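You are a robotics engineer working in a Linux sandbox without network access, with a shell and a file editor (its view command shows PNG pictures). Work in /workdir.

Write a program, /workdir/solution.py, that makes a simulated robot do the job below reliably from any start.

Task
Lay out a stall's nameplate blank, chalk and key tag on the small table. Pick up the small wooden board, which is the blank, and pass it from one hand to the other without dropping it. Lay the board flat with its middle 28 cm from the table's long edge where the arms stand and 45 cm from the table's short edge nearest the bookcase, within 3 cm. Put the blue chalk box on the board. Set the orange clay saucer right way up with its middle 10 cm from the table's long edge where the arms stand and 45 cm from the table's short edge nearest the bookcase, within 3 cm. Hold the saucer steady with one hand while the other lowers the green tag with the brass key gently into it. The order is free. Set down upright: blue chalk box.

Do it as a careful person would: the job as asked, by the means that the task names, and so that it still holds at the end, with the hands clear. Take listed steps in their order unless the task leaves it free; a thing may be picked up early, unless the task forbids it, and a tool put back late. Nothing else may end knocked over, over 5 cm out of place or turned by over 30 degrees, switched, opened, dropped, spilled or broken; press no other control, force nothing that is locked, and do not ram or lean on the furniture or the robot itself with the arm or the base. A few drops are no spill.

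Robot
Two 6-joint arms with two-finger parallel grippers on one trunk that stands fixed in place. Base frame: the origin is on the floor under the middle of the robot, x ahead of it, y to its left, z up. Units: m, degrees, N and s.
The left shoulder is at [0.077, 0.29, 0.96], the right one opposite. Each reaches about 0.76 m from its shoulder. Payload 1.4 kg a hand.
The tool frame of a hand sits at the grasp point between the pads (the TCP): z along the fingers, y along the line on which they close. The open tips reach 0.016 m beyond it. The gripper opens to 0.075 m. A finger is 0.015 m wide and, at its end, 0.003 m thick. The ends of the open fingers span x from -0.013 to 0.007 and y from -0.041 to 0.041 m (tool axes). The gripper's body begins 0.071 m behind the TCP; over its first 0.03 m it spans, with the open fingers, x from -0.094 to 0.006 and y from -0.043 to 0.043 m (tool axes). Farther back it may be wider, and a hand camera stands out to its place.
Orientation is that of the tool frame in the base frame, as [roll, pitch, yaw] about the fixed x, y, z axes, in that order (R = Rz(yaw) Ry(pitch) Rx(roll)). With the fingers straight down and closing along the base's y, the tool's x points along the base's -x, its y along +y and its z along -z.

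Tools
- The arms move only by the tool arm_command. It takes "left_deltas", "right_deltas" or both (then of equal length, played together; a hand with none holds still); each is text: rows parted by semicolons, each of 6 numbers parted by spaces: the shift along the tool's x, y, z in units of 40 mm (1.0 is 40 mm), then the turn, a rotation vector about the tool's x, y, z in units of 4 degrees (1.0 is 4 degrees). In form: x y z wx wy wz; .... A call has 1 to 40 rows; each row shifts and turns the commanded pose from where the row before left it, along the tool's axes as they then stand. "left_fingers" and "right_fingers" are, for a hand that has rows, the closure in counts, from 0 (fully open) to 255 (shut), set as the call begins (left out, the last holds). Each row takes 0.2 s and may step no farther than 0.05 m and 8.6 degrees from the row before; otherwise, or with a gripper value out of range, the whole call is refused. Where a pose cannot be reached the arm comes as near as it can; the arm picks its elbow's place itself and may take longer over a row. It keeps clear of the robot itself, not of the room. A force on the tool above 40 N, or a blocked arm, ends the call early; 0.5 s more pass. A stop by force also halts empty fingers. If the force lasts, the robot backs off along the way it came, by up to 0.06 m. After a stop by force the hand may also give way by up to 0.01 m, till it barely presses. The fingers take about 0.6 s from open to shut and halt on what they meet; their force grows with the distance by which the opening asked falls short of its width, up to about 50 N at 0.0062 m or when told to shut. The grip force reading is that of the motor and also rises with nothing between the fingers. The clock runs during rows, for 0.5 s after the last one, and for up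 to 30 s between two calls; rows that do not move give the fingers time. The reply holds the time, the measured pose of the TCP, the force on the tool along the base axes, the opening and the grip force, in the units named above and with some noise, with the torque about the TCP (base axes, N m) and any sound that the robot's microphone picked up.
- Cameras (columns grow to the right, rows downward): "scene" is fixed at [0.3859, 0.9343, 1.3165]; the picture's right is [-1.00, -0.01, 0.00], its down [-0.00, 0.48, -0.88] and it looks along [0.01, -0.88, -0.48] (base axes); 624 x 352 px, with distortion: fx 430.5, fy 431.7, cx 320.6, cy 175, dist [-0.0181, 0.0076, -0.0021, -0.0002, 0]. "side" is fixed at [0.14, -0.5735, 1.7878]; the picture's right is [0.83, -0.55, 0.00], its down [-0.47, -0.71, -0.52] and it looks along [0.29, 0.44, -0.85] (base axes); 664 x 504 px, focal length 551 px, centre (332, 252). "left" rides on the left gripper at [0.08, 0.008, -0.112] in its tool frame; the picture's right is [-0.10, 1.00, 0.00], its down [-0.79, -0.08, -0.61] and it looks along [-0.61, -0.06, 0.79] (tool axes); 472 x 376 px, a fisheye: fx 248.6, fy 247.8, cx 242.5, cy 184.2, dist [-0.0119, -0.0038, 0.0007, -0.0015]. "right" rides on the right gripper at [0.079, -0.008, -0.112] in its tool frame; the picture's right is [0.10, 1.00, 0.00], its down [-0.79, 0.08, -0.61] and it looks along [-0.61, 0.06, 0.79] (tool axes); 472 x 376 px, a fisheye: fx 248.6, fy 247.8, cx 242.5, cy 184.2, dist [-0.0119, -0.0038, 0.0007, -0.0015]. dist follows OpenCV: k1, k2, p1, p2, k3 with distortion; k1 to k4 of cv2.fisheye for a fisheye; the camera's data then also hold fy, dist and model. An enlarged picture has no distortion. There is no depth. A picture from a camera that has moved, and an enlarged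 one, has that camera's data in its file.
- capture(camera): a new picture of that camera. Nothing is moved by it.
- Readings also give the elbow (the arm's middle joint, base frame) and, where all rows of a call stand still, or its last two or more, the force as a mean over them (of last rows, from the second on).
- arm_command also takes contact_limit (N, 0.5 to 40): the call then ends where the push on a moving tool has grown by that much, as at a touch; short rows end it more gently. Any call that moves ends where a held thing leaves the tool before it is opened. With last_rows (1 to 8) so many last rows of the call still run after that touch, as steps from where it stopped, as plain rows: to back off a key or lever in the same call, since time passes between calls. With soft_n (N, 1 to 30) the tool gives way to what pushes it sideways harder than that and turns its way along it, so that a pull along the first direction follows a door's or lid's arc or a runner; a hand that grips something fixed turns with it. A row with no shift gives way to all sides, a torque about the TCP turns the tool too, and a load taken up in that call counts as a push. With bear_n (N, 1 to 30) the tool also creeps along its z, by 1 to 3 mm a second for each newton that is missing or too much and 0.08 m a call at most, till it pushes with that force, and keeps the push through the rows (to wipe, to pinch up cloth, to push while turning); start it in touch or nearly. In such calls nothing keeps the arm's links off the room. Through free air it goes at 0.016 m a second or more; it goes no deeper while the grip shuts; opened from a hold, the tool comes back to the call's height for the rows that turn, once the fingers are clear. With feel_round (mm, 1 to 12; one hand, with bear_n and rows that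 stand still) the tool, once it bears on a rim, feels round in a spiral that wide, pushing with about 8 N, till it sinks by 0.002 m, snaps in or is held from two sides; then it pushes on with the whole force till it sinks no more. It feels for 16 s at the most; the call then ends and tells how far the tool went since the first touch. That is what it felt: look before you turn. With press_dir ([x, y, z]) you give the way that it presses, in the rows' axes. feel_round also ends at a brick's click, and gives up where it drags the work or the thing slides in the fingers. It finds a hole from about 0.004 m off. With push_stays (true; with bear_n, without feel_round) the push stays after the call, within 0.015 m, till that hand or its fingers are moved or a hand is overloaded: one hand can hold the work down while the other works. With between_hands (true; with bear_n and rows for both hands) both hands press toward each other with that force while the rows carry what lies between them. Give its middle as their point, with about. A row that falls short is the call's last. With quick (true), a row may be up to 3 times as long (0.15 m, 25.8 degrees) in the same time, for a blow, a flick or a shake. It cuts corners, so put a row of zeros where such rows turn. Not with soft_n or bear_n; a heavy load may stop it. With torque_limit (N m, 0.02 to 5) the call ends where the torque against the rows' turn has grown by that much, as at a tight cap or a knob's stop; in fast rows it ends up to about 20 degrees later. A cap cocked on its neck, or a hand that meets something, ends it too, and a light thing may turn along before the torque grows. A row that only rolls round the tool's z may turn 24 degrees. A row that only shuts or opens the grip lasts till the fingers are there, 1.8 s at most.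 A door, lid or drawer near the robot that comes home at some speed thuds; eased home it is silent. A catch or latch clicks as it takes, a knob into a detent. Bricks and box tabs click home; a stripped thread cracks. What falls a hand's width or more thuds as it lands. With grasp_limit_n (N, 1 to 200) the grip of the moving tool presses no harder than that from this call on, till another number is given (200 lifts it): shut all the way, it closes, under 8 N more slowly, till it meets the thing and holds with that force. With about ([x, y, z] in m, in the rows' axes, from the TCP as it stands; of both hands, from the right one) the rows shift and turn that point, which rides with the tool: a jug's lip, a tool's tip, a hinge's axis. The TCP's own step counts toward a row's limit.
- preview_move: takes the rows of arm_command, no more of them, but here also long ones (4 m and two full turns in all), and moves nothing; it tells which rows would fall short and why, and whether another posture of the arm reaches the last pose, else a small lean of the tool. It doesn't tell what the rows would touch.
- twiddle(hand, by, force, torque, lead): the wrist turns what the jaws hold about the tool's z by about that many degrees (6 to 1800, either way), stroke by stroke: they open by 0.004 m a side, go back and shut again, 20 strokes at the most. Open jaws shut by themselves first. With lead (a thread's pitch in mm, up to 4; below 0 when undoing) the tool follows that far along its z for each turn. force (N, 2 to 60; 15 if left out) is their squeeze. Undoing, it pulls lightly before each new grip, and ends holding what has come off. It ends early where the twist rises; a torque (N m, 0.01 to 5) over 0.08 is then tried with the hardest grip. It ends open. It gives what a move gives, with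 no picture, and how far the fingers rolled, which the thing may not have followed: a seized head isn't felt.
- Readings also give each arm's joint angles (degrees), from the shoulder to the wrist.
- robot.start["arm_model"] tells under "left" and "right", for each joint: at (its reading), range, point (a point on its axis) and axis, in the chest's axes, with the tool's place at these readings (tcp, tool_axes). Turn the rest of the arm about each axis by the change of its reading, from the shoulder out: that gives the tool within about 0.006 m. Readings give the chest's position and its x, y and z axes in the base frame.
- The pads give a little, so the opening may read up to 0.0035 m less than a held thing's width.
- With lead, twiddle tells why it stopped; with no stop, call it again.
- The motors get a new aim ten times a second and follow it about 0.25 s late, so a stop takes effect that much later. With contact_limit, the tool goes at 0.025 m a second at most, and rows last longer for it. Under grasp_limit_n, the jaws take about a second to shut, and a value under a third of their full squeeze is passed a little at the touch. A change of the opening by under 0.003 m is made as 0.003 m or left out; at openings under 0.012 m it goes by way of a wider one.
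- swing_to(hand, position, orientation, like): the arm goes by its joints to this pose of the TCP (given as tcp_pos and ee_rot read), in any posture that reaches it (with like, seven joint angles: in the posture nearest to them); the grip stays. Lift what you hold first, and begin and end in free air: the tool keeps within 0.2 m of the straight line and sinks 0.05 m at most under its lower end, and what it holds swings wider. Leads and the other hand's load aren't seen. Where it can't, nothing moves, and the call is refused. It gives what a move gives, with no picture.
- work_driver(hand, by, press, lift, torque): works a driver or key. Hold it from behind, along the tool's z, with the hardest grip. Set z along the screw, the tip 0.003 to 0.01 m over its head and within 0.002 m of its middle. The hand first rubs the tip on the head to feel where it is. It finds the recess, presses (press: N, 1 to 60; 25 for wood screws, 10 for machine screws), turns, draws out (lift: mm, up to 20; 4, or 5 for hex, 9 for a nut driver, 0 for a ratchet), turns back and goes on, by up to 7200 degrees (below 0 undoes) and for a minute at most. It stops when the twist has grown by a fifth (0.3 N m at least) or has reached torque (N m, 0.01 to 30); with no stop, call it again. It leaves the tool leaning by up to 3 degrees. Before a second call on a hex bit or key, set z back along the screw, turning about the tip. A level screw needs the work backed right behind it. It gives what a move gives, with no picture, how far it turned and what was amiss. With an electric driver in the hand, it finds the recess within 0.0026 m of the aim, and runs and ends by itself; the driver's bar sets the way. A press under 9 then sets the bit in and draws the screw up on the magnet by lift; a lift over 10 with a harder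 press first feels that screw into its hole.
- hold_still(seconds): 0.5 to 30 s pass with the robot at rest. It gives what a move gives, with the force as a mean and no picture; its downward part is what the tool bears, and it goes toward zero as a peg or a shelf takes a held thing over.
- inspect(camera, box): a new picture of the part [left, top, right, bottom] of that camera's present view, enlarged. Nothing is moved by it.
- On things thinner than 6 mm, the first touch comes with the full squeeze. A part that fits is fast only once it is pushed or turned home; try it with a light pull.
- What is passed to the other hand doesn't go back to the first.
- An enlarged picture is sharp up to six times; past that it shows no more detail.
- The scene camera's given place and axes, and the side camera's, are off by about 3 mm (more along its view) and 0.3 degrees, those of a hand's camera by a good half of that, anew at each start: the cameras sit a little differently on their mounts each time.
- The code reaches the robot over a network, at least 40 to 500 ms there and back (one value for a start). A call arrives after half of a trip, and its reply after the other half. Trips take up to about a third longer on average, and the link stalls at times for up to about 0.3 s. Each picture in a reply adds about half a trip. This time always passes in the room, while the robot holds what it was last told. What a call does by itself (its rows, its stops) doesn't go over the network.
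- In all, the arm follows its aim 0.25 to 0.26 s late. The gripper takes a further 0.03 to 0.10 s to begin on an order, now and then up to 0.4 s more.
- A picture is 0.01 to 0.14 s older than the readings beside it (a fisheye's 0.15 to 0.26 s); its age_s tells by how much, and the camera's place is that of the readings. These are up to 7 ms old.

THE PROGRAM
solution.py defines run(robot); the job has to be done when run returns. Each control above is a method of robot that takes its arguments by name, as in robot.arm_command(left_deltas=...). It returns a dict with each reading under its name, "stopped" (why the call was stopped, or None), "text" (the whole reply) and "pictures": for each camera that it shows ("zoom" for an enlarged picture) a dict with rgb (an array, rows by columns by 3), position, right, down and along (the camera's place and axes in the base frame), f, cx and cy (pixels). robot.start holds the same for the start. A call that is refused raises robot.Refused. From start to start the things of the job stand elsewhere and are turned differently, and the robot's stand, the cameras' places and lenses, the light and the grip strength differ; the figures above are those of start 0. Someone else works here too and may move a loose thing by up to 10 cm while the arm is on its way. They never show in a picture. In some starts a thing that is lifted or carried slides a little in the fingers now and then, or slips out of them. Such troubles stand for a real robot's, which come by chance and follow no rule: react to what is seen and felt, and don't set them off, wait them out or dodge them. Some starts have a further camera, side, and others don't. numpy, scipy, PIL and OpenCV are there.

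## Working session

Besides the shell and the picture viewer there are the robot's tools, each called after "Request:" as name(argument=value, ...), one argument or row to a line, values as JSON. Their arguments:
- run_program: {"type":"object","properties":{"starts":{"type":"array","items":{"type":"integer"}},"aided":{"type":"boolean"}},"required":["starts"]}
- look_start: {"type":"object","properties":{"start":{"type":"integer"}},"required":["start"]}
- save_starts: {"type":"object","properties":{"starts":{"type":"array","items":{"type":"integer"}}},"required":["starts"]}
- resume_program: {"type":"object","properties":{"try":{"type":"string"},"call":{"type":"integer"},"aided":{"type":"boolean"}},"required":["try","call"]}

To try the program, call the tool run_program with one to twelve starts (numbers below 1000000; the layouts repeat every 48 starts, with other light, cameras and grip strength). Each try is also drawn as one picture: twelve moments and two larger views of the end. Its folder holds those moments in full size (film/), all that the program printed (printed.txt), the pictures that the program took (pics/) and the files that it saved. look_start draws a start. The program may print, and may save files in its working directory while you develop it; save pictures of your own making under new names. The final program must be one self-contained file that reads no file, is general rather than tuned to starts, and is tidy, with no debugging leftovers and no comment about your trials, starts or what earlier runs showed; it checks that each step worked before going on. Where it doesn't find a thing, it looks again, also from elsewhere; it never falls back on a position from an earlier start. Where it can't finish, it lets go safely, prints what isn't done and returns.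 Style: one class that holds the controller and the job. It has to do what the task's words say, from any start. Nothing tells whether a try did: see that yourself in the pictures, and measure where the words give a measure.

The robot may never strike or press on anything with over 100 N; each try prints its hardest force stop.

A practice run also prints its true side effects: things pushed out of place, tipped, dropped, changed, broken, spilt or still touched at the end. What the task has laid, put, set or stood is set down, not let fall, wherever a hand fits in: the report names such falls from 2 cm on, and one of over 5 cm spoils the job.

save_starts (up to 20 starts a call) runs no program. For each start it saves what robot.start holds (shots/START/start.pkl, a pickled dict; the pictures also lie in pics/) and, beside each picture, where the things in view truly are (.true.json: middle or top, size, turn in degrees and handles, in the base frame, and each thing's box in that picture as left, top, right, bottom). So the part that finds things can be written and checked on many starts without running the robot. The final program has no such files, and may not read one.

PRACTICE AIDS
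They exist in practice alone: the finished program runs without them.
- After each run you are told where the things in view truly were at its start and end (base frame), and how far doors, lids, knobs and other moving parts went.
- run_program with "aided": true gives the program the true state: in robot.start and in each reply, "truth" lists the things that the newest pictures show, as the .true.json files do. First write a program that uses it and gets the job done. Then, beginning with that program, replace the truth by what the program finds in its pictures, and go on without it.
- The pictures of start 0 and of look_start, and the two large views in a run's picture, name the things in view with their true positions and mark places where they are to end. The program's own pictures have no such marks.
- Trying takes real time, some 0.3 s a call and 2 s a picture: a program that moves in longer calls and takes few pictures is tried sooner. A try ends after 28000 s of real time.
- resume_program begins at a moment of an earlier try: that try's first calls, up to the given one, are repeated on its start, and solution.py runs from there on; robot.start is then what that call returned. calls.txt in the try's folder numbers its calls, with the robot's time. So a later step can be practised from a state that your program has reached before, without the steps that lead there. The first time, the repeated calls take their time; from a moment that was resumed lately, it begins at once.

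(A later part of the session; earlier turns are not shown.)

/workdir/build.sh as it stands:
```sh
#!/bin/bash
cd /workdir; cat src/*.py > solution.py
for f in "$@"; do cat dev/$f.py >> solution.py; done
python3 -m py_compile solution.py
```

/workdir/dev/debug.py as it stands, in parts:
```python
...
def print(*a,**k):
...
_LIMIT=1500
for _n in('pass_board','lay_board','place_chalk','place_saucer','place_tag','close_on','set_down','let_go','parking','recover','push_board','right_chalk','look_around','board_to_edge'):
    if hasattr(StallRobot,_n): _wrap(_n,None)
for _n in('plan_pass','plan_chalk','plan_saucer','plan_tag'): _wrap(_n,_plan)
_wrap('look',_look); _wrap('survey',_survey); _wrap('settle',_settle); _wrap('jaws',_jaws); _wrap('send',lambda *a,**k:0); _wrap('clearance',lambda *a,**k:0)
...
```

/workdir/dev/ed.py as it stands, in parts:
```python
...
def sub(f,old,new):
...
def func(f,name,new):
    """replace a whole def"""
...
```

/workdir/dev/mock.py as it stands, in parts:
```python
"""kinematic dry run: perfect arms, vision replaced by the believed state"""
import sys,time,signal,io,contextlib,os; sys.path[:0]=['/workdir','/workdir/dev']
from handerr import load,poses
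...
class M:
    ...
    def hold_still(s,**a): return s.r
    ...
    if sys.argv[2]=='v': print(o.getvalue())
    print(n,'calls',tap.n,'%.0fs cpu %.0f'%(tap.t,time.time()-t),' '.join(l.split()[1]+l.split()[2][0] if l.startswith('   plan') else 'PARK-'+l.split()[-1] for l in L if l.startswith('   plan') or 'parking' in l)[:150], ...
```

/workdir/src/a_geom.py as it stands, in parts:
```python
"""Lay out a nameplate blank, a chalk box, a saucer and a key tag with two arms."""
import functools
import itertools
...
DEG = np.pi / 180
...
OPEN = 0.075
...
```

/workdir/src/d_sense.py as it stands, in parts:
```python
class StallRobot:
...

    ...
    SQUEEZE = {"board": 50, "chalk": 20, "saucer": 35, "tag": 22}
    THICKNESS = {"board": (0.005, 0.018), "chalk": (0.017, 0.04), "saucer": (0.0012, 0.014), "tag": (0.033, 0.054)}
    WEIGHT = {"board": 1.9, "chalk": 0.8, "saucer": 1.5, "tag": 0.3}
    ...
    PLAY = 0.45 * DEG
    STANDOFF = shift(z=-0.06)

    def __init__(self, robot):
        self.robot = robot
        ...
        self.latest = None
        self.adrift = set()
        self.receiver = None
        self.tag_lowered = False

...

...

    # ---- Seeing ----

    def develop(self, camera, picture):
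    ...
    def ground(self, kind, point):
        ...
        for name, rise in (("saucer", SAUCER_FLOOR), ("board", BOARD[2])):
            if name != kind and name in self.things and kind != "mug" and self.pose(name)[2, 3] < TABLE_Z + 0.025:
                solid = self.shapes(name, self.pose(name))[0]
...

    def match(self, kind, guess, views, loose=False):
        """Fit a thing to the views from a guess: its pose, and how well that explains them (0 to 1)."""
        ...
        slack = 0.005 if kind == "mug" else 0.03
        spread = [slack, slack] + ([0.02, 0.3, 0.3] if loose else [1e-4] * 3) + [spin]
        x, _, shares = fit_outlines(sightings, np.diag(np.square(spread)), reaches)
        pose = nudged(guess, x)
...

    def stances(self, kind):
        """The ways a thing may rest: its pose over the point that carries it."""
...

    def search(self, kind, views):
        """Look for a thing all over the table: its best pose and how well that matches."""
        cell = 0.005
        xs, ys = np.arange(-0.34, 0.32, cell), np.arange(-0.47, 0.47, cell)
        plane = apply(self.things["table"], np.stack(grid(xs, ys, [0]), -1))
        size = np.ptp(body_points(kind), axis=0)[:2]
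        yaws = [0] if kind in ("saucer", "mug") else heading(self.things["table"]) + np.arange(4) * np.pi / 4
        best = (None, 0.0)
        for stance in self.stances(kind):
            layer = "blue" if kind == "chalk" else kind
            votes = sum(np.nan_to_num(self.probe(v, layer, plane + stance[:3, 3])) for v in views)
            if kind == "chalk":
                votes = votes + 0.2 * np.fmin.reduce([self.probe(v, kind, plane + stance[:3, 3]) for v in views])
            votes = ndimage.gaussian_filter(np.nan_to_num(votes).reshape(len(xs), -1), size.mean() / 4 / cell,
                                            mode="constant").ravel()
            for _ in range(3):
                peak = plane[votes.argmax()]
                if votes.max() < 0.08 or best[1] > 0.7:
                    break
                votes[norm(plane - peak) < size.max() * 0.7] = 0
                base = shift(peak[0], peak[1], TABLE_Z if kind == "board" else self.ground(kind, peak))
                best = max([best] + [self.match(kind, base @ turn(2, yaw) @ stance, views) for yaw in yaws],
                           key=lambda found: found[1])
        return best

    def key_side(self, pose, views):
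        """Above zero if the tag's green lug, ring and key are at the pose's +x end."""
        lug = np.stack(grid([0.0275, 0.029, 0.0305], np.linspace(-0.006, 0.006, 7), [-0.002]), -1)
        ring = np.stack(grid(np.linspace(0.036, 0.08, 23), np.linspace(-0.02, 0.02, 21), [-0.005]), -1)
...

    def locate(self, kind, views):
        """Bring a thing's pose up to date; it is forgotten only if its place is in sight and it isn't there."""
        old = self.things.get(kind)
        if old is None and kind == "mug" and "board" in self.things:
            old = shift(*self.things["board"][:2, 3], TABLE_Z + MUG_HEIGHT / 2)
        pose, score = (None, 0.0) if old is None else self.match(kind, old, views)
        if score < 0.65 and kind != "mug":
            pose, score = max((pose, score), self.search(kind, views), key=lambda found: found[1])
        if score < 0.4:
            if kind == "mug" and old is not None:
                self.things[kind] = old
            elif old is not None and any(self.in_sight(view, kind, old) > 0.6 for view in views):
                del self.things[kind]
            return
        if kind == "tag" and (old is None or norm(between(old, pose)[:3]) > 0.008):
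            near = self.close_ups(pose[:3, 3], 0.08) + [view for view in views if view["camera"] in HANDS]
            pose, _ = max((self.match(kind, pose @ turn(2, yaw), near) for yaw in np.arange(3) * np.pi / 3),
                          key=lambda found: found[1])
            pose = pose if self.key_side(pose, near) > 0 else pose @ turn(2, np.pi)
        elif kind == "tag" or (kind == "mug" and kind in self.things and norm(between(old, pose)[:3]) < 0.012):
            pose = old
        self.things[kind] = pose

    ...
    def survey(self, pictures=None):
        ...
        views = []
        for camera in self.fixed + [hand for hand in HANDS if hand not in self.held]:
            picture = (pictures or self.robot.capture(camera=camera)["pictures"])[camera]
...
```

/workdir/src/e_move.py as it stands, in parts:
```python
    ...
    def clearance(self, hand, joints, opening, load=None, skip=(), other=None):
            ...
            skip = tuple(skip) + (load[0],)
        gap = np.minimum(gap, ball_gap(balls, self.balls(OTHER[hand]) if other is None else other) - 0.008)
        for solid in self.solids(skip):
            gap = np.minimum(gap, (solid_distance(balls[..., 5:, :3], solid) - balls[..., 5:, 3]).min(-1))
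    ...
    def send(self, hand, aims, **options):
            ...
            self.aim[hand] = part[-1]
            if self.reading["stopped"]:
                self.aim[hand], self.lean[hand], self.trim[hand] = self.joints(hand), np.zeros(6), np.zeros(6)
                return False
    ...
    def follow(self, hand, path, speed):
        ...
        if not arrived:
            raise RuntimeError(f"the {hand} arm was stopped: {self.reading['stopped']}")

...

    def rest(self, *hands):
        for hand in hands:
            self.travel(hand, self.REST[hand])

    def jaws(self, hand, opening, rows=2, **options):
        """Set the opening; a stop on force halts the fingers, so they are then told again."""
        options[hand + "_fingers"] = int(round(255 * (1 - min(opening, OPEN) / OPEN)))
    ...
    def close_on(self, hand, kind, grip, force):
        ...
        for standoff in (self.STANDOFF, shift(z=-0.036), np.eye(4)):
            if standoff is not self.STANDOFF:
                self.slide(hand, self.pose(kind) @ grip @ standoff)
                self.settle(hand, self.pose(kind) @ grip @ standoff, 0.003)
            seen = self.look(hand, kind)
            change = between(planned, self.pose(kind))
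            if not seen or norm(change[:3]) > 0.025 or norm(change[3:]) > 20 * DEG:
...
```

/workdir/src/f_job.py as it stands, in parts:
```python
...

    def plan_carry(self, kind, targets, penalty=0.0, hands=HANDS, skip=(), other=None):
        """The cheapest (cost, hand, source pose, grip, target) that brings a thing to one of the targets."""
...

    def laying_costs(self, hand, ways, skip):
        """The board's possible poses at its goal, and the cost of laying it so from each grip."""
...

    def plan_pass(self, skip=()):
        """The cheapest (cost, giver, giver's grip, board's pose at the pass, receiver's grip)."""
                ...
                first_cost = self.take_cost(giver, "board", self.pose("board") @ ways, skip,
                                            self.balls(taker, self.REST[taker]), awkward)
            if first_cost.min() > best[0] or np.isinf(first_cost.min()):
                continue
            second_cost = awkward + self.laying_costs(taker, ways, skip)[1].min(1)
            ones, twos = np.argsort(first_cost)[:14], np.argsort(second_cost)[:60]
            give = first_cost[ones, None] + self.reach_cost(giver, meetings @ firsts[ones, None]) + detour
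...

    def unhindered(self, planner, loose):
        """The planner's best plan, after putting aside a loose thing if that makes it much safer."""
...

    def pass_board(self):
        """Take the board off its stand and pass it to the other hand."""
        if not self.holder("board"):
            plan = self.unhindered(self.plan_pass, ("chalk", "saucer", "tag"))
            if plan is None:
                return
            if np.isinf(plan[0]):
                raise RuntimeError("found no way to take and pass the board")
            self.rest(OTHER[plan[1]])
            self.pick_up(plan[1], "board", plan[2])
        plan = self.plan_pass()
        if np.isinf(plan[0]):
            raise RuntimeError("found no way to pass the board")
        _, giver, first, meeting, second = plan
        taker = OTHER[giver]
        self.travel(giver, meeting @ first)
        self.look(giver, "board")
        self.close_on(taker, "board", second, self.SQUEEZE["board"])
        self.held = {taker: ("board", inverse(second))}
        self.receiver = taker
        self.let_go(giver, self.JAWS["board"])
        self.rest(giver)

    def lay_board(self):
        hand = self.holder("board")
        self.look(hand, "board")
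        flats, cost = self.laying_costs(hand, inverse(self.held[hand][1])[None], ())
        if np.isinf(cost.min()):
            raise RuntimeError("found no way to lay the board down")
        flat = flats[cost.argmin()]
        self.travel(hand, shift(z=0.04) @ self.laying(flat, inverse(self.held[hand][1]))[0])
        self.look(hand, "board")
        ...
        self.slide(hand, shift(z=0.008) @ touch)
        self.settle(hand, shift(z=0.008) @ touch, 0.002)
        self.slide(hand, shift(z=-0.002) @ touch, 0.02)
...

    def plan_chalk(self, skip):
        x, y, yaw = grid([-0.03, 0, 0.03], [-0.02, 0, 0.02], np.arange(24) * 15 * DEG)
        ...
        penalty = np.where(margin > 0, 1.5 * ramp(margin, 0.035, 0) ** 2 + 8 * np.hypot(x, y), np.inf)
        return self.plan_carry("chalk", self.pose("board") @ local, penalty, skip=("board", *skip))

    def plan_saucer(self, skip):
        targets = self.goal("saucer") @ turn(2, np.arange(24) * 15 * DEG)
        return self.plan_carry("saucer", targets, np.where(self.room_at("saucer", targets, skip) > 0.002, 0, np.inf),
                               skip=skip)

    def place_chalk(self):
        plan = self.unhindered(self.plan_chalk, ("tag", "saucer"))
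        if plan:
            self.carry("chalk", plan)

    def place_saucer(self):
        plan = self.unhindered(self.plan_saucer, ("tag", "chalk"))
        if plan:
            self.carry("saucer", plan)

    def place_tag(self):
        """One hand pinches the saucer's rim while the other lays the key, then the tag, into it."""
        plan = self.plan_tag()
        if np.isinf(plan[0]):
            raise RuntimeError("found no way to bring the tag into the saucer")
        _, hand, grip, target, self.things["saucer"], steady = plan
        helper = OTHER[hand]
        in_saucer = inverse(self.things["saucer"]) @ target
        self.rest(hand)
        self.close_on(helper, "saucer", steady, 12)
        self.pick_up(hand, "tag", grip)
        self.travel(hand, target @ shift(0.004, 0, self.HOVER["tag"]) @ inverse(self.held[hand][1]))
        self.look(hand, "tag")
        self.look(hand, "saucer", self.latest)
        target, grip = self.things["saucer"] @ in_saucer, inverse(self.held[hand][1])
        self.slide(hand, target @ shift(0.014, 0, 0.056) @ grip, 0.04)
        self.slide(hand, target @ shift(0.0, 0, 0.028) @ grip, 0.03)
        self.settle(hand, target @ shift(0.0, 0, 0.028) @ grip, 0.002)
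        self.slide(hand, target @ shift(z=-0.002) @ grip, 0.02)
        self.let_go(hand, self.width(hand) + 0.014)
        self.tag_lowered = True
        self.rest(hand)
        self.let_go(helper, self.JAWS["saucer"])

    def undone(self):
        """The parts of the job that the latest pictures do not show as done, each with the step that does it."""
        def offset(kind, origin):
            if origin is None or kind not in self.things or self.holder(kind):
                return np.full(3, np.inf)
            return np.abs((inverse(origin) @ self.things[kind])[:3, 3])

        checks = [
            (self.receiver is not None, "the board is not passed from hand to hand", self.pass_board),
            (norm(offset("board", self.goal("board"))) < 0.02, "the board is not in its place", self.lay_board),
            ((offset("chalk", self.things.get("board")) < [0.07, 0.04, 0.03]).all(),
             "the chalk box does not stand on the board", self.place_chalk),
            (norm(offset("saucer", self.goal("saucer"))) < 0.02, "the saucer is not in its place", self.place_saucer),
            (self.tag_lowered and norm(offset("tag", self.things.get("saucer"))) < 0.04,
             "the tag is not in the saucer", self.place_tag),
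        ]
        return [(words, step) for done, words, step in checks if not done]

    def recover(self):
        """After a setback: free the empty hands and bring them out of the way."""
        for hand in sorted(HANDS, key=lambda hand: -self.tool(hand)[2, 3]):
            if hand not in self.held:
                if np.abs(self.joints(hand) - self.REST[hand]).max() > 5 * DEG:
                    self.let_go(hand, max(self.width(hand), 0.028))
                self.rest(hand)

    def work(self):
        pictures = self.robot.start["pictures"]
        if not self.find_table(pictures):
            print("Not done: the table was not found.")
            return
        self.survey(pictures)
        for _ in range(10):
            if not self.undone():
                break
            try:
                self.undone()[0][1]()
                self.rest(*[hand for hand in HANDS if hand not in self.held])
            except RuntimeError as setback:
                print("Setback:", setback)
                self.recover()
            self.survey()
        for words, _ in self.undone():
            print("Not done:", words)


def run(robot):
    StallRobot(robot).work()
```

```bash
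cd /workdir/dev; cat > /tmp/e1.py <<'E'
import sys; sys.path.insert(0,'/workdir/dev')
from ed import *
sub('a_geom','import functools','import collections\nimport functools')
sub('d_sense','        self.adrift = set()\n','')
sub('d_sense','"saucer": (0.0012, 0.014)','"saucer": (0.0025, 0.013)')
func('d_sense','search','''
    def search(self, kind, views):
        """Look for a thing all over the table: its best pose and how well that matches."""
        cell = 0.005
        xs, ys = np.arange(-0.34, 0.32, cell), np.arange(-0.47, 0.47, cell)
        plane = apply(self.things["table"], np.stack(grid(xs, ys, [0]), -1))
        size = np.ptp(body_points(kind), axis=0)[:2]
        yaws = [0] if kind in ("saucer", "mug") else heading(self.things["table"]) + np.arange(4) * np.pi / 4
        best = (None, 0.0)
        for stance in self.stances(kind):
            layer = "blue" if kind == "chalk" else kind
            votes = sum(np.nan_to_num(self.probe(v, layer, plane + stance[:3, 3])) for v in views)
            if kind == "chalk":
                votes = votes + 0.2 * np.fmin.reduce([self.probe(v, kind, plane + stance[:3, 3]) for v in views])
            votes = ndimage.gaussian_filter(np.nan_to_num(votes).reshape(len(xs), -1), size.mean() / 4 / cell,
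                                            mode="constant").ravel()
            for _ in range(3):
                peak = plane[votes.argmax()]
                if votes.max() < 0.08 or best[1] > 0.7:
                    break
                votes[norm(plane - peak) < size.max() * 0.7] = 0
                pose, score = self.best_match(kind, [self.resting(kind, peak, yaw, stance) for yaw in yaws], views)
                if 0.05 < score < 0.8:
                    near = [pose @ shift(*size * way) for way in ((0, 0), (0.25, 0), (-0.25, 0), (0, 0.3), (0, -0.3))]
                    best = max(best, self.best_match(kind, near, views), key=lambda found: found[1])
                best = max(best, (pose, score), key=lambda found: found[1])
        return best
''')
sub('d_sense','''    def stances(self, kind):''','''    def best_match(self, kind, guesses, views):
        return max((self.match(kind, guess, views) for guess in guesses), key=lambda found: found[1])

    def resting(self, kind, point, yaw, stance):
        return shift(point[0], point[1], self.ground(kind, point)) @ turn(2, yaw) @ stance

    def levelled(self, kind, pose):
        """The resting pose that is nearest to a pose."""
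        poses = [self.resting(kind, pose[:3, 3], heading(pose), stance) for stance in self.stances(kind)]
        return min(poses, key=lambda level: norm(between(pose, level)))

    def stances(self, kind):''')
sub('d_sense','''            if name != kind and name in self.things and kind != "mug" and self.pose(name)[2, 3] < TABLE_Z + 0.025:''','''            if kind not in (name, "mug", "board") and name in self.things and self.pose(name)[2, 3] < TABLE_Z + 0.025:''')
func('d_sense','locate','''
    def locate(self, kind, views):
        """Bring a thing's pose up to date; it is forgotten only if its place is in sight and it isn't there."""
        old = self.things.get(kind, self.things.get("board") if kind == "mug" else None)
        old = None if old is None else self.levelled(kind, old)
        pose, score = (None, 0.0) if old is None else self.match(kind, old, views)
        if score < 0.65 and kind != "mug":
            pose, score = max((pose, score), self.search(kind, views), key=lambda found: found[1])
        if score < 0.4:
            if kind == "mug" and old is not None:
                self.things[kind] = old
            elif old is not None and any(self.in_sight(view, kind, old) > 0.6 for view in views):
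                del self.things[kind]
            return
        if kind == "tag" and (old is None or norm(between(old, pose)[:3]) > 0.008):
            near = self.close_ups(pose[:3, 3], 0.08) + [view for view in views if view["camera"] in HANDS]
            pose, _ = self.best_match(kind, pose @ turn(2, np.arange(3) * np.pi / 3), near)
            pose = pose if self.key_side(pose, near) > 0 else pose @ turn(2, np.pi)
        elif kind == "tag" or (kind == "mug" and kind in self.things and norm(between(old, pose)[:3]) < 0.012):
            pose = old
        self.things[kind] = pose
''')
sub('d_sense','''    def match(self, kind, guess, views, loose=False):''','''    def match(self, kind, guess, views):''')
sub('d_sense','''        spread = [slack, slack] + ([0.02, 0.3, 0.3] if loose else [1e-4] * 3) + [spin]
        x, _, shares = fit_outlines(sightings, np.diag(np.square(spread)), reaches)''','''        x, _, shares = fit_outlines(sightings, np.diag(np.square([slack, slack, 1e-4, 1e-4, 1e-4, spin])), reaches)''')
sub('d_sense','''    # ---- Seeing ----
''','''    def idle_balls(self, hand):
        """An arm while the other one works: at rest, or where it is if it holds something."""
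        return self.balls(hand, None if hand in self.held else self.REST[hand])

    def free_hands(self):
        return [hand for hand in HANDS if hand not in self.held]

    # ---- Seeing ----
''')
sub('d_sense','self.fixed + [hand for hand in HANDS if hand not in self.held]','self.fixed + self.free_hands()')

sub('e_move','''        gap = np.minimum(gap, ball_gap(balls, self.balls(OTHER[hand]) if other is None else other) - 0.008)
''','''        other = self.balls(OTHER[hand]) if other is None else other.copy()
        other[..., 3] += np.minimum(0.6 * other[..., 3], 0.016) + 0.005
        gap = np.minimum(gap, ball_gap(balls, other))
''')
sub('e_move','''            if self.reading["stopped"]:
''','''            if self.reading["stopped"] or any("out of reach" in name for name in self.reading):
''')
sub('e_move','''was stopped: {self.reading['stopped']}")''','''was stopped: {self.reading['stopped'] or 'out of reach'}")''')
func('e_move','rest','''
    def rest(self, *hands):
        for hand in hands:
            if hand not in self.held:
                self.travel(hand, self.REST[hand])
''')
sub('e_move','''            if standoff is not self.STANDOFF:
                self.slide(hand, self.pose(kind) @ grip @ standoff)
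                self.settle(hand, self.pose(kind) @ grip @ standoff, 0.003)
            seen = self.look(hand, kind)
''','''            closer = standoff is not self.STANDOFF
            if closer:
                self.slide(hand, self.pose(kind) @ grip @ standoff)
                self.settle(hand, self.pose(kind) @ grip @ standoff, 0.003)
            seen = self.look(hand, kind) or (closer and self.filled(kind, self.pose(kind), [self.latest]) > 0.3)
''')
func('e_move','set_down','''
    def hover(self, hand, target, onto):
        """Carry the held thing over a target pose; returns the target as it lies on what is to carry the thing."""
        kind = self.held[hand][0]
        self.travel(hand, shift(z=self.HOVER[kind]) @ target @ inverse(self.held[hand][1]))
        self.look(hand, kind)
        if onto is None:
            return target
        before = self.pose(onto)
        if not self.look(hand, onto, self.latest) and self.filled(onto, before, [self.latest]) < 0.5:
            raise RuntimeError(f"the {onto} is not where it was")
        return shift(*between(before, self.pose(onto))[:2]) @ target

    def set_down(self, hand, target, onto=None):
        """Lower the held thing to a target pose till it stands, and let go."""
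        tool = self.hover(hand, target, onto) @ inverse(self.held[hand][1])
        self.slide(hand, shift(z=0.01) @ tool)
        self.settle(hand, shift(z=0.01) @ tool)
        self.slide(hand, shift(z=-0.004) @ tool, 0.02)
        self.let_go(hand, self.width(hand) + 0.022)
''')

func('f_job','plan_carry','''
    def plan_carry(self, kind, targets, penalty=0.0, skip=(), onto=None, hands=None, other=None):
        """The cheapest (cost, hand, source pose, grip, target) that brings a thing to one of the targets."""
        best = (np.inf,)
        holder, pose = self.holder(kind), self.pose(kind)
        sources = pose @ turn(2, np.arange(24 if kind == "saucer" else 1) * 15 * DEG)
        under = (*skip, "saucer", "board") if self.ground(kind, pose[:3, 3]) > TABLE_Z else skip
        ways, start = (inverse(self.held[holder][1])[None], np.zeros(1)) if holder else grips(kind)
        for hand in [holder] if holder else hands or self.free_hands():
            partner = self.idle_balls(OTHER[hand]) if other is None else other
            take = start[None] if holder else self.take_cost(hand, kind, sources[:, None] @ ways, under, partner, start)
            cost = self.take_cost(hand, kind, targets[:, None] @ ways, (*skip, onto), partner,
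                                  take.min(0) + np.reshape(penalty, (-1, 1)))
            target, way = np.unravel_index(cost.argmin(), cost.shape)
            if cost.min() < best[0]:
                best = (cost.min(), hand, sources[take[:, way].argmin()], ways[way], targets[target])
        return best
''')
func('f_job','laying_costs','''
    def flat_poses(self, offsets):
        """Poses of the board lying on the table, its middle off the goal by these amounts either way."""
        x, y, yaw = grid(offsets, offsets, np.arange(24) * 15 * DEG)
        return self.goal("board") @ shift(x, y) @ turn(2, yaw)

    def laying_costs(self, hand, ways, flats, skip):
        """The cost of laying the board to each of the poses from each of the grips."""
        balls = carry_balls(flats, thing_balls("board"))
        beside = (solid_distance(balls[..., :3], self.shapes("saucer", self.goal("saucer"))[0]) - balls[..., 3]).min(-1)
        room, local = self.room_at("board", flats, skip), inverse(self.goal("board")) @ flats
        miss = norm(local[:, :2, 3])
        cost = np.where(room > 0.004, 3 * ramp(room, 0.025, 0.004) ** 2 + 1.5 * ramp(beside, 0.05, 0.0) ** 2, np.inf)
        cost = cost + 0.6 * np.abs(np.sin(2 * heading(local))) ** 0.5 + np.minimum(200 * miss, 3 + 30 * miss)
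        touch, under, out = np.moveaxis([self.laying(flats, grip) for grip in ways], 1, 0)
        partner = self.balls(OTHER[hand], self.REST[OTHER[hand]])
        cost = 2 * cost + self.reach_cost(hand, shift(z=0.04) @ touch) / 2 + self.reach_cost(hand, out) / 2
        for tools, opening in ((touch, BOARD[2]), (under, self.LAYING_JAWS), (out, self.LAYING_JAWS)):
            cost = self.cost(hand, tools, opening, None, ("board", *skip), partner, cost)
        return cost / 2

    def plan_laying(self, skip):
        """The cheapest (cost, hand, pose of the board): at the goal, or else as near to it as there is room."""
        hand, best = self.holder("board"), (np.inf,)
        for offsets in ([-0.008, 0, 0.008], np.linspace(-0.12, 0.12, 9)):
            flats = self.flat_poses(offsets)
            cost = self.laying_costs(hand, inverse(self.held[hand][1])[None], flats, skip)[0]
            if cost.min() < best[0]:
                best = (cost.min(), hand, flats[cost.argmin()])
            if best[0] < 6:
                break
        return best

    def plan_push(self, skip):
        """The cheapest (cost, hand, tool's pose at the edge, board's pose after) to push the lying board."""
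        edge, side, tilt = grid(np.arange(4), [0, np.pi], np.arange(-40, 41, 10) * DEG)
        board, ahead = self.pose("board"), turn(2, edge * np.pi / 2)
        way = (inverse(board @ ahead) @ self.goal("board"))[:, 0, 3]
        touch = ahead @ shift(-BOARD[edge % 2] / 2 - 0.011, 0, -0.002) @ pinch(side, tilt)
        steps = board @ ahead @ shift(np.linspace(-0.015, way, 5)) @ inverse(ahead)
        free = (way > 0.008) & (self.room_at("board", steps[2:], skip).min(0) > 0)
        best = (np.inf,)
        for hand in self.free_hands():
            cost = self.cost(hand, steps @ touch, self.JAWS["board"], None, ("board", *skip),
                             self.idle_balls(OTHER[hand]), np.where(free, -10 * way, np.inf)).max(0)
            cost += self.reach_cost(hand, shift(z=0.05) @ steps[0] @ touch)
            if cost.min() < best[0]:
                best = (cost.min(), hand, touch[cost.argmin()], steps[-1, cost.argmin()])
        return best
''')
sub('f_job','''            second_cost = awkward + self.laying_costs(taker, ways, skip)[1].min(1)
''','''            lays = np.sort(self.laying_costs(taker, ways, self.flat_poses([0]), skip), axis=1)
            second_cost = awkward + 0.6 * lays[:, 0] + 0.4 * np.minimum(lays[:, 1], lays[:, 0] + 5)
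''')
sub('f_job','def plan_pass(self, skip=()):','def plan_pass(self, skip):')
sub('f_job','self.balls(taker, self.REST[taker]), awkward)','self.idle_balls(taker), awkward)')
func('f_job','plan_tag','''
    def plan_tag(self, skip):
        """The cheapest (cost, hand, tag's grip, tag's target, saucer's pose, steadying grip)."""
        turned = self.pose("saucer") @ turn(2, np.arange(24) * 15 * DEG)
        targets = turned @ shift(-0.017, 0, SAUCER_FLOOR + (TAG[2] - SAUCER_HEIGHT) / 2)
        ways, awkward = grips("saucer")
        best = (np.inf,)
        for hand in [self.holder("tag")] if self.holder("tag") else HANDS:
            helper = OTHER[hand]
            alone = self.plan_carry("tag", targets, 0, skip, "saucer", [hand])[0]
            tools = turned[:, None] @ ways
            steady = self.take_cost(helper, "saucer", tools, skip, self.idle_balls(hand), awkward)
            for index in np.argsort(steady, axis=None)[:60]:
                i, j = np.unravel_index(index, steady.shape)
                if steady[i, j] + alone >= best[0] - 0.3:
                    break
                arm = self.balls(helper, self.joints_for(helper, tools[i, j])[0], 0.005)
                plan = self.plan_carry("tag", targets, steady[i, j], skip, "saucer", [hand], arm)
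                if plan[0] < best[0]:
                    above = plan[4] @ self.LOWERING[:2] @ plan[3]
                    cost = plan[0] + self.cost(hand, above, TAG[1], None, ("tag", "saucer", *skip), arm).max() / 2
                    if cost < best[0]:
                        best = (cost, hand, plan[3], plan[4], turned[i], ways[j])
        return best
''')
sub('d_sense','''    STANDOFF = shift(z=-0.06)
''','''    STANDOFF = shift(z=-0.06)
    LOWERING = shift([0, 0.024, 0.024, 0.013, 0, 0], 0, [0.095, 0.068, 0.05, 0.022, 0.007, -0.002])
''')
func('f_job','carry','''
    def carry(self, kind, plan, onto=None):
        """Carry out a plan of plan_carry."""
        _, hand, source, grip, target = plan
        self.rest(OTHER[hand])
        if not self.holder(kind):
            self.things[kind] = source
            self.pick_up(hand, kind, grip)
        self.set_down(hand, target, onto)
''')
func('f_job','parking','''
    def put_aside(self, kind):
        """Take a thing to a free spot away from the goals and from the board; tells if there was a way."""
        x, y, yaw = grid(np.arange(-0.23, 0.2, 0.05), np.arange(-0.37, 0.38, 0.053), np.arange(8) * np.pi / 4)
        spots = self.things["table"] @ shift(x, y) @ turn(2, yaw) @ self.stances(kind)[0]
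        busy = [self.goal("board"), self.goal("saucer"), self.things.get("board", self.goal("board"))]
        away = np.min([norm(spots[:, :2, 3] - pose[:2, 3]) for pose in busy], 0)
        room = self.room_at(kind, spots)
        plan = self.plan_carry(kind, spots, np.where((room > 0.03) & (away > 0.19),
                                                     6 * ramp(away, 0.3, 0.19) + 2 * ramp(room, 0.1, 0.03), np.inf))
        if np.isfinite(plan[0]):
            self.carry(kind, plan)
        return np.isfinite(plan[0])
''')
func('f_job','unhindered','''
    def unhindered(self, kind, planner, loose):
        """The planner's best plan for a thing; None if a thing had to be put aside first, for room or a new grip."""
        plan = planner(())
        loose = {name for name in loose if name in self.things}
        if plan[0] > 6 and loose:
            least = planner(loose)[0]
            costs = {name: planner(loose - {name})[0] for name in loose if least + 4 < plan[0]}
            if any(self.put_aside(name) for name in sorted(costs) if costs[name] >= min(least + 2, max(costs.values()))):
                return None
        if np.isfinite(plan[0]):
            return plan
        if kind != "board" and self.put_aside(kind):
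            return None
        raise RuntimeError(f"found no way to move the {kind}")
''')
func('f_job','pass_board','''
    def pass_board(self):
        """Take the board off its stand and pass it to the other hand."""
        if not self.holder("board"):
            plan = self.unhindered("board", self.plan_pass, ("chalk", "saucer", "tag"))
            if plan is None:
                return
            self.rest(OTHER[plan[1]])
            self.pick_up(plan[1], "board", plan[2])
        plan = self.plan_pass(())
        if np.isinf(plan[0]):
            raise RuntimeError("found no way to pass the board")
        _, giver, first, meeting, second = plan
        taker = OTHER[giver]
        self.travel(giver, meeting @ first)
        self.look(giver, "board")
        self.close_on(taker, "board", second, self.SQUEEZE["board"])
        self.held = {taker: ("board", inverse(second))}
        self.passed = True
        self.let_go(giver, self.JAWS["board"])
        self.rest(giver)
        self.look(taker, "board")
''')
sub('d_sense','self.receiver = None','self.passed = False')
sub('f_job','''        hand = self.holder("board")
        self.look(hand, "board")
        flats, cost = self.laying_costs(hand, inverse(self.held[hand][1])[None], ())
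        if np.isinf(cost.min()):
            raise RuntimeError("found no way to lay the board down")
        flat = flats[cost.argmin()]
''','''        """Rest the board's far edge on the table, lower the near edge on a finger, and draw the finger out."""
        plan = self.unhindered("board", self.plan_laying, ("chalk", "saucer", "tag"))
        if plan is None:
            return
        _, hand, flat = plan
''')
sub('f_job','''        self.settle(hand, shift(z=0.008) @ touch, 0.002)''','''        self.settle(hand, shift(z=0.008) @ touch)''')
sub('f_job','''    def plan_chalk(self, skip):''','''    def push_board(self):
        """Push the lying board toward its goal with the tips of the open fingers."""
        plan = self.unhindered("board", self.plan_push, ("chalk", "saucer", "tag"))
        if plan is None:
            return
        _, hand, touch, after = plan
        self.rest(OTHER[hand])
        self.jaws(hand, self.JAWS["board"], rows=1)
        behind = shift(*0.015 * np.sign(touch[:2, 3]) * (np.abs(touch[:2, 3]) > 0.03)) @ touch
        self.travel(hand, shift(z=0.05) @ self.pose("board") @ behind)
        if not self.look(hand, "board"):
            raise RuntimeError("the board is not where it was")
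        self.slide(hand, self.pose("board") @ behind, 0.04)
        self.settle(hand, self.pose("board") @ behind)
        self.things["board"] = after
        self.slide(hand, after @ touch, 0.03)
        self.settle(hand, after @ touch)
        self.slide(hand, shift(z=0.03) @ after @ behind)

    def plan_chalk(self, skip):''')
sub('f_job','penalty, skip=("board", *skip))','penalty, skip, "board")')
func('f_job','plan_saucer','''
    def plan_saucer(self, skip):
        targets = self.goal("saucer") @ turn(2, np.arange(24) * 15 * DEG)
        penalty = np.where(self.room_at("saucer", targets, skip) > 0.002, 0, np.inf)
        return self.plan_carry("saucer", targets, penalty, skip)
''')
func('f_job','place_chalk','''
    def place_chalk(self):
        plan = self.unhindered("chalk", self.plan_chalk, ("tag", "saucer"))
        if plan:
            self.carry("chalk", plan, "board")
''')
func('f_job','place_saucer','''
    def place_saucer(self):
        plan = self.unhindered("saucer", self.plan_saucer, ("tag", "chalk"))
        if plan:
            self.carry("saucer", plan)
''')
func('f_job','place_tag','''
    def place_tag(self):
        """One hand pinches the saucer's rim while the other trails the key, then lays the tag, into it."""
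        plan = self.unhindered("tag", self.plan_tag, ())
        if plan is None:
            return
        _, hand, grip, target, saucer, steady = plan
        helper = OTHER[hand]
        self.things["saucer"], self.tag_lowered = saucer, False
        self.rest(hand)
        self.close_on(helper, "saucer", steady, 12)
        if hand not in self.held:
            self.pick_up(hand, "tag", grip)
        target = self.hover(hand, self.pose("saucer") @ inverse(saucer) @ target, "saucer")
        tools = target @ self.LOWERING @ inverse(self.held[hand][1])
        self.slide(hand, tools[1])
        self.settle(hand, tools[1])
        if not self.grips_something(helper, "saucer"):
            raise RuntimeError(f"the {helper} hand lost the saucer's rim")
        for tool in tools[2:]:
            self.slide(hand, tool, 0.025)
        self.let_go(hand, self.width(hand) + 0.014)
        self.tag_lowered = True
        self.rest(hand)
        self.let_go(helper, self.JAWS["saucer"])
''')
func('f_job','undone','''
    def undone(self):
        """The parts of the job that the latest pictures do not show as done: (thing, step that does it, words)."""
        def offset(kind, origin):
            if origin is None or kind not in self.things or self.holder(kind):
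                return np.full(3, np.inf)
            return np.abs((inverse(origin) @ self.things[kind])[:3, 3])

        checks = [
            (self.passed, "board", self.pass_board, "the board is not passed from hand to hand"),
            (norm(offset("board", self.goal("board"))) < 0.02, "board",
             self.lay_board if self.holder("board") else self.push_board, "the board does not lie in its place"),
            ((offset("chalk", self.things.get("board")) < [0.07, 0.04, 0.03]).all(), "chalk",
             self.place_chalk, "the chalk box does not stand on the board"),
            (norm(offset("saucer", self.goal("saucer"))) < 0.02, "saucer",
             self.place_saucer, "the saucer does not stand in its place"),
            (self.tag_lowered and norm(offset("tag", self.things.get("saucer"))) < 0.04, "tag",
             self.place_tag, "the tag is not lowered into the saucer"),
        ]
        return [check[1:] for check in checks if not check[0]]

    def look_around(self):
        """Survey the table; while a thing is missing, look again with the hands in other places."""
        self.survey()
        for change in ([35, 0, 0, 0, 0, 0], [-35, 0, 0, 0, 0, 0], [0, 35, -40, -10, 0, 0], [0, -15, 25, 12, 0, 0]):
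            if all(kind in self.things for kind in self.JAWS):
                return
            for hand in self.free_hands()[::-1 if change[0] < 0 else 1]:
                self.attempt(self.travel, hand, self.REST[hand] + np.array(change) * DEG)
            self.survey()
''')
func('f_job','recover','''
    def attempt(self, step, *arguments):
        try:
            step(*arguments)
        except (RuntimeError, self.robot.Refused) as setback:
            print("Setback:", setback)
            return False
        return True

    def recover(self):
        """After a setback: see what the hands still hold, free the empty ones and bring them out of the way."""
        self.reading = self.robot.hold_still(seconds=1)
        self.attempt(self.check_holds)
        for hand in sorted(self.free_hands(), key=lambda hand: -self.tool(hand)[2, 3]):
            if np.abs(self.joints(hand) - self.REST[hand]).max() > 5 * DEG:
                self.attempt(self.let_go, hand, min(self.width(hand) + 0.02, OPEN))
            self.attempt(self.rest, hand)

    def give_up(self):
        """Set down whatever is still held and take the hands away."""
        for kind, _ in list(self.held.values()):
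            if not self.attempt(self.lay_board if kind == "board" else functools.partial(self.put_aside, kind)):
                self.recover()
        self.attempt(self.rest, *HANDS)
''')
func('f_job','work','''
    def work(self):
        pictures = self.robot.start["pictures"]
        if not self.find_table(pictures):
            self.attempt(self.rest, *HANDS)
            pictures = {camera: self.robot.capture(camera=camera)["pictures"][camera] for camera in pictures}
            if not self.find_table(pictures):
                print("Not done: nothing, since the table was not found")
                return
        self.survey(pictures)
        setbacks = collections.Counter()
        for _ in range(25):
            if not self.attempt(self.rest, *HANDS):
                self.recover()
            self.look_around()
            steps = [(kind, step) for kind, step, _ in self.undone() if kind in self.things and setbacks[kind] < 6]
            if not steps:
                break
            kind, step = max(steps, key=lambda pair: self.holder(pair[0]) is not None)
            if not self.attempt(step):
                setbacks[kind] += 1
                self.recover()
        self.give_up()
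        for _, _, words in self.undone():
            print("Not done:", words)
''')
E
python3 /tmp/e1.py; cd /workdir; sed -i "s/'parking','recover'/'put_aside','recover'/; s/for _n in('plan_pass',/for _n in('plan_pass','plan_laying','plan_push',/; s/,'look_around','board_to_edge'/,'give_up'/" dev/debug.py; sed -i "s/'parking' in l/'put_aside' in l/" dev/mock.py; ./build.sh debug; cd dev; export OMP_NUM_THREADS=1 OPENBLAS_NUM_THREADS=1; (python3 mock.py "range(0,24)" q > /tmp/m0.txt & python3 mock.py "range(24,48)" q > /tmp/m1.txt; wait); cat /tmp/m0.txt /tmp/m1.txt | cut -c1-260
```

```text
0 calls 138 245s cpu 9 2.60l 1.11l 0.26r 0.44r 0.00l 0.65l 
1 calls 134 254s cpu 13 1.54l 1.18l 0.34r 0.24r 0.00l 1.78l 
2 calls 138 255s cpu 20 2.52l 2.07l 0.74r 0.21l 0.00l 0.49l 
3 calls 138 248s cpu 11 2.90l 1.42l 0.48r 0.01r 0.00l 0.92l 
4 calls 135 240s cpu 18 3.01l 2.39l 1.18r 0.02r 0.24l 3.50l 
5 calls 127 245s cpu 16 2.83r 1.91r 0.77l 0.39r 0.00l 1.78l 
6 calls 135 245s cpu 9 2.68l 1.19l 0.20r 0.80l 0.00l 0.66l 
7 calls 136 239s cpu 7 2.78l 2.20l 0.78r 0.09r 0.00l 0.65l 
8 calls 138 245s cpu 9 3.12l 1.63l 0.75r 0.00l 0.00l 0.59l 
9 calls 139 257s cpu 8 3.63r 1.95r 0.82l 0.00l 0.01l 1.18l 
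10 calls 136 255s cpu 12 1.60l 1.24l 0.42r 0.59r 0.00l 1.36l 
11 calls 138 249s cpu 9 1.74l 1.20l 0.20r 0.02r 0.44l 0.56l 
12 calls 138 249s cpu 11 1.69l 1.25l 0.32r 0.09r 0.00l 0.50l 
13 calls 135 242s cpu 10 2.66l 1.08l 0.20r 0.38l 0.00l 1.36l 
14 calls 138 248s cpu 17 2.46l 2.10l 0.69r 0.21l 0.00l 1.55l 
15 calls 138 247s cpu 14 3.91l 2.19l 0.83r 0.14l 0.00l 1.74l 
16 calls 136 243s cpu 16 1.28l 0.92l 0.07r 0.38l 0.00l 0.73l 
17 calls 135 245s cpu 16 1.83l 0.90l 0.07r 0.21r 0.00l 0.90l 
18 calls 132 248s cpu 13 3.55l 3.12l 1.39r 0.72r 0.00l 0.65l 
19 calls 135 240s cpu 8 3.86l 2.37l 1.61r 3.68l 0.01l 0.73l 
20 calls 137 255s cpu 12 2.26l 1.48l 0.30r 0.43r 0.00l 0.45l 
21 calls 133 238s cpu 12 4.32l 3.56l 2.12r 0.21r 0.00l 0.73l 
22 calls 139 249s cpu 10 4.61l 3.23l 1.97r 1.48r 0.00l 1.63l 
23 calls 138 251s cpu 11 1.35l 0.99l 0.07r 0.09r 0.41r 0.55l 
24 calls 139 259s cpu 11 2.44l 0.83l 0.07r 0.10l 0.00l 0.82l 
25 calls 138 251s cpu 12 1.35l 0.99l 0.07r 0.00r 0.00l 0.67l 
26 calls 135 242s cpu 8 4.03l 2.22l 0.40r 0.04l 0.00l 2.94l 
27 calls 136 239s cpu 10 3.75l 2.26l 1.06r 0.43r 0.00l 3.09l 
28 calls 138 246s cpu 15 1.55l 1.17l 0.22r 0.21r 0.00l 0.60l 
29 calls 136 241s cpu 13 1.92l 1.31l 0.42r 0.35r 0.02l 0.73l 
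30 calls 138 243s cpu 15 3.70l 2.50l 1.20r 0.22l 0.00l 1.77l 
31 calls 138 249s cpu 13 2.07l 1.62l 0.74r 0.00r 0.00l 1.96l 
32 calls 136 241s cpu 14 4.68l 4.21l 3.07r 0.09l 0.27l 1.17l 
33 calls 136 243s cpu 9 1.28l 0.92l 0.07r 0.38r 0.20l 2.49l 
34 calls 130 233s cpu 12 2.75l 1.53l 0.45r 0.59l 0.00l 0.86l 
35 calls 133 239s cpu 13 1.99l 1.43l 0.40r 0.80l 0.00l 0.73l 
36 calls 133 238s cpu 11 4.15l 2.67l 1.65r 0.21l 0.00l 1.51l 
37 calls 138 248s cpu 10 3.02l 1.54l 0.46r 0.02r 0.00l 1.33l 
38 calls 132 243s cpu 8 3.19l 1.70l 0.35r 0.09l 0.00l 0.50l 
39 calls 138 243s cpu 18 2.06l 1.70l 0.91r 0.21l 0.00l 0.73l 
40 calls 136 253s cpu 12 1.37l 1.01l 0.10r 0.21r 1.91l 0.42l 
41 calls 137 255s cpu 8 1.28l 0.92l 0.07r 0.38r 0.51l 3.10l 
42 calls 135 243s cpu 18 2.14l 1.77l 0.50r 0.80l 0.00l 1.48l 
43 calls 120 208s cpu 13 3.13l 1.65l 0.20r infs infs PARK-chalk infs infs PARK-chalk infs infs PARK-chalk infs infs PARK-chalk infs infs PARK-chalk infs infs PARK-chalk 0.00l  ['Not done: the chalk box does not stand on the board', 'Setback: found no way to mo
44 calls 136 248s cpu 12 3.57r 2.26r 0.77l 0.39r 0.00l 0.73l 
45 calls 138 248s cpu 15 2.54l 1.47l 0.53r 0.38l 0.00l 0.61l 
46 calls 139 254s cpu 13 2.79l 1.31l 0.49r 0.59l 0.00l 0.50l 
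47 calls 138 265s cpu 16 2.25l 1.18l 0.40r 1.66l 0.00l 0.49l 
```

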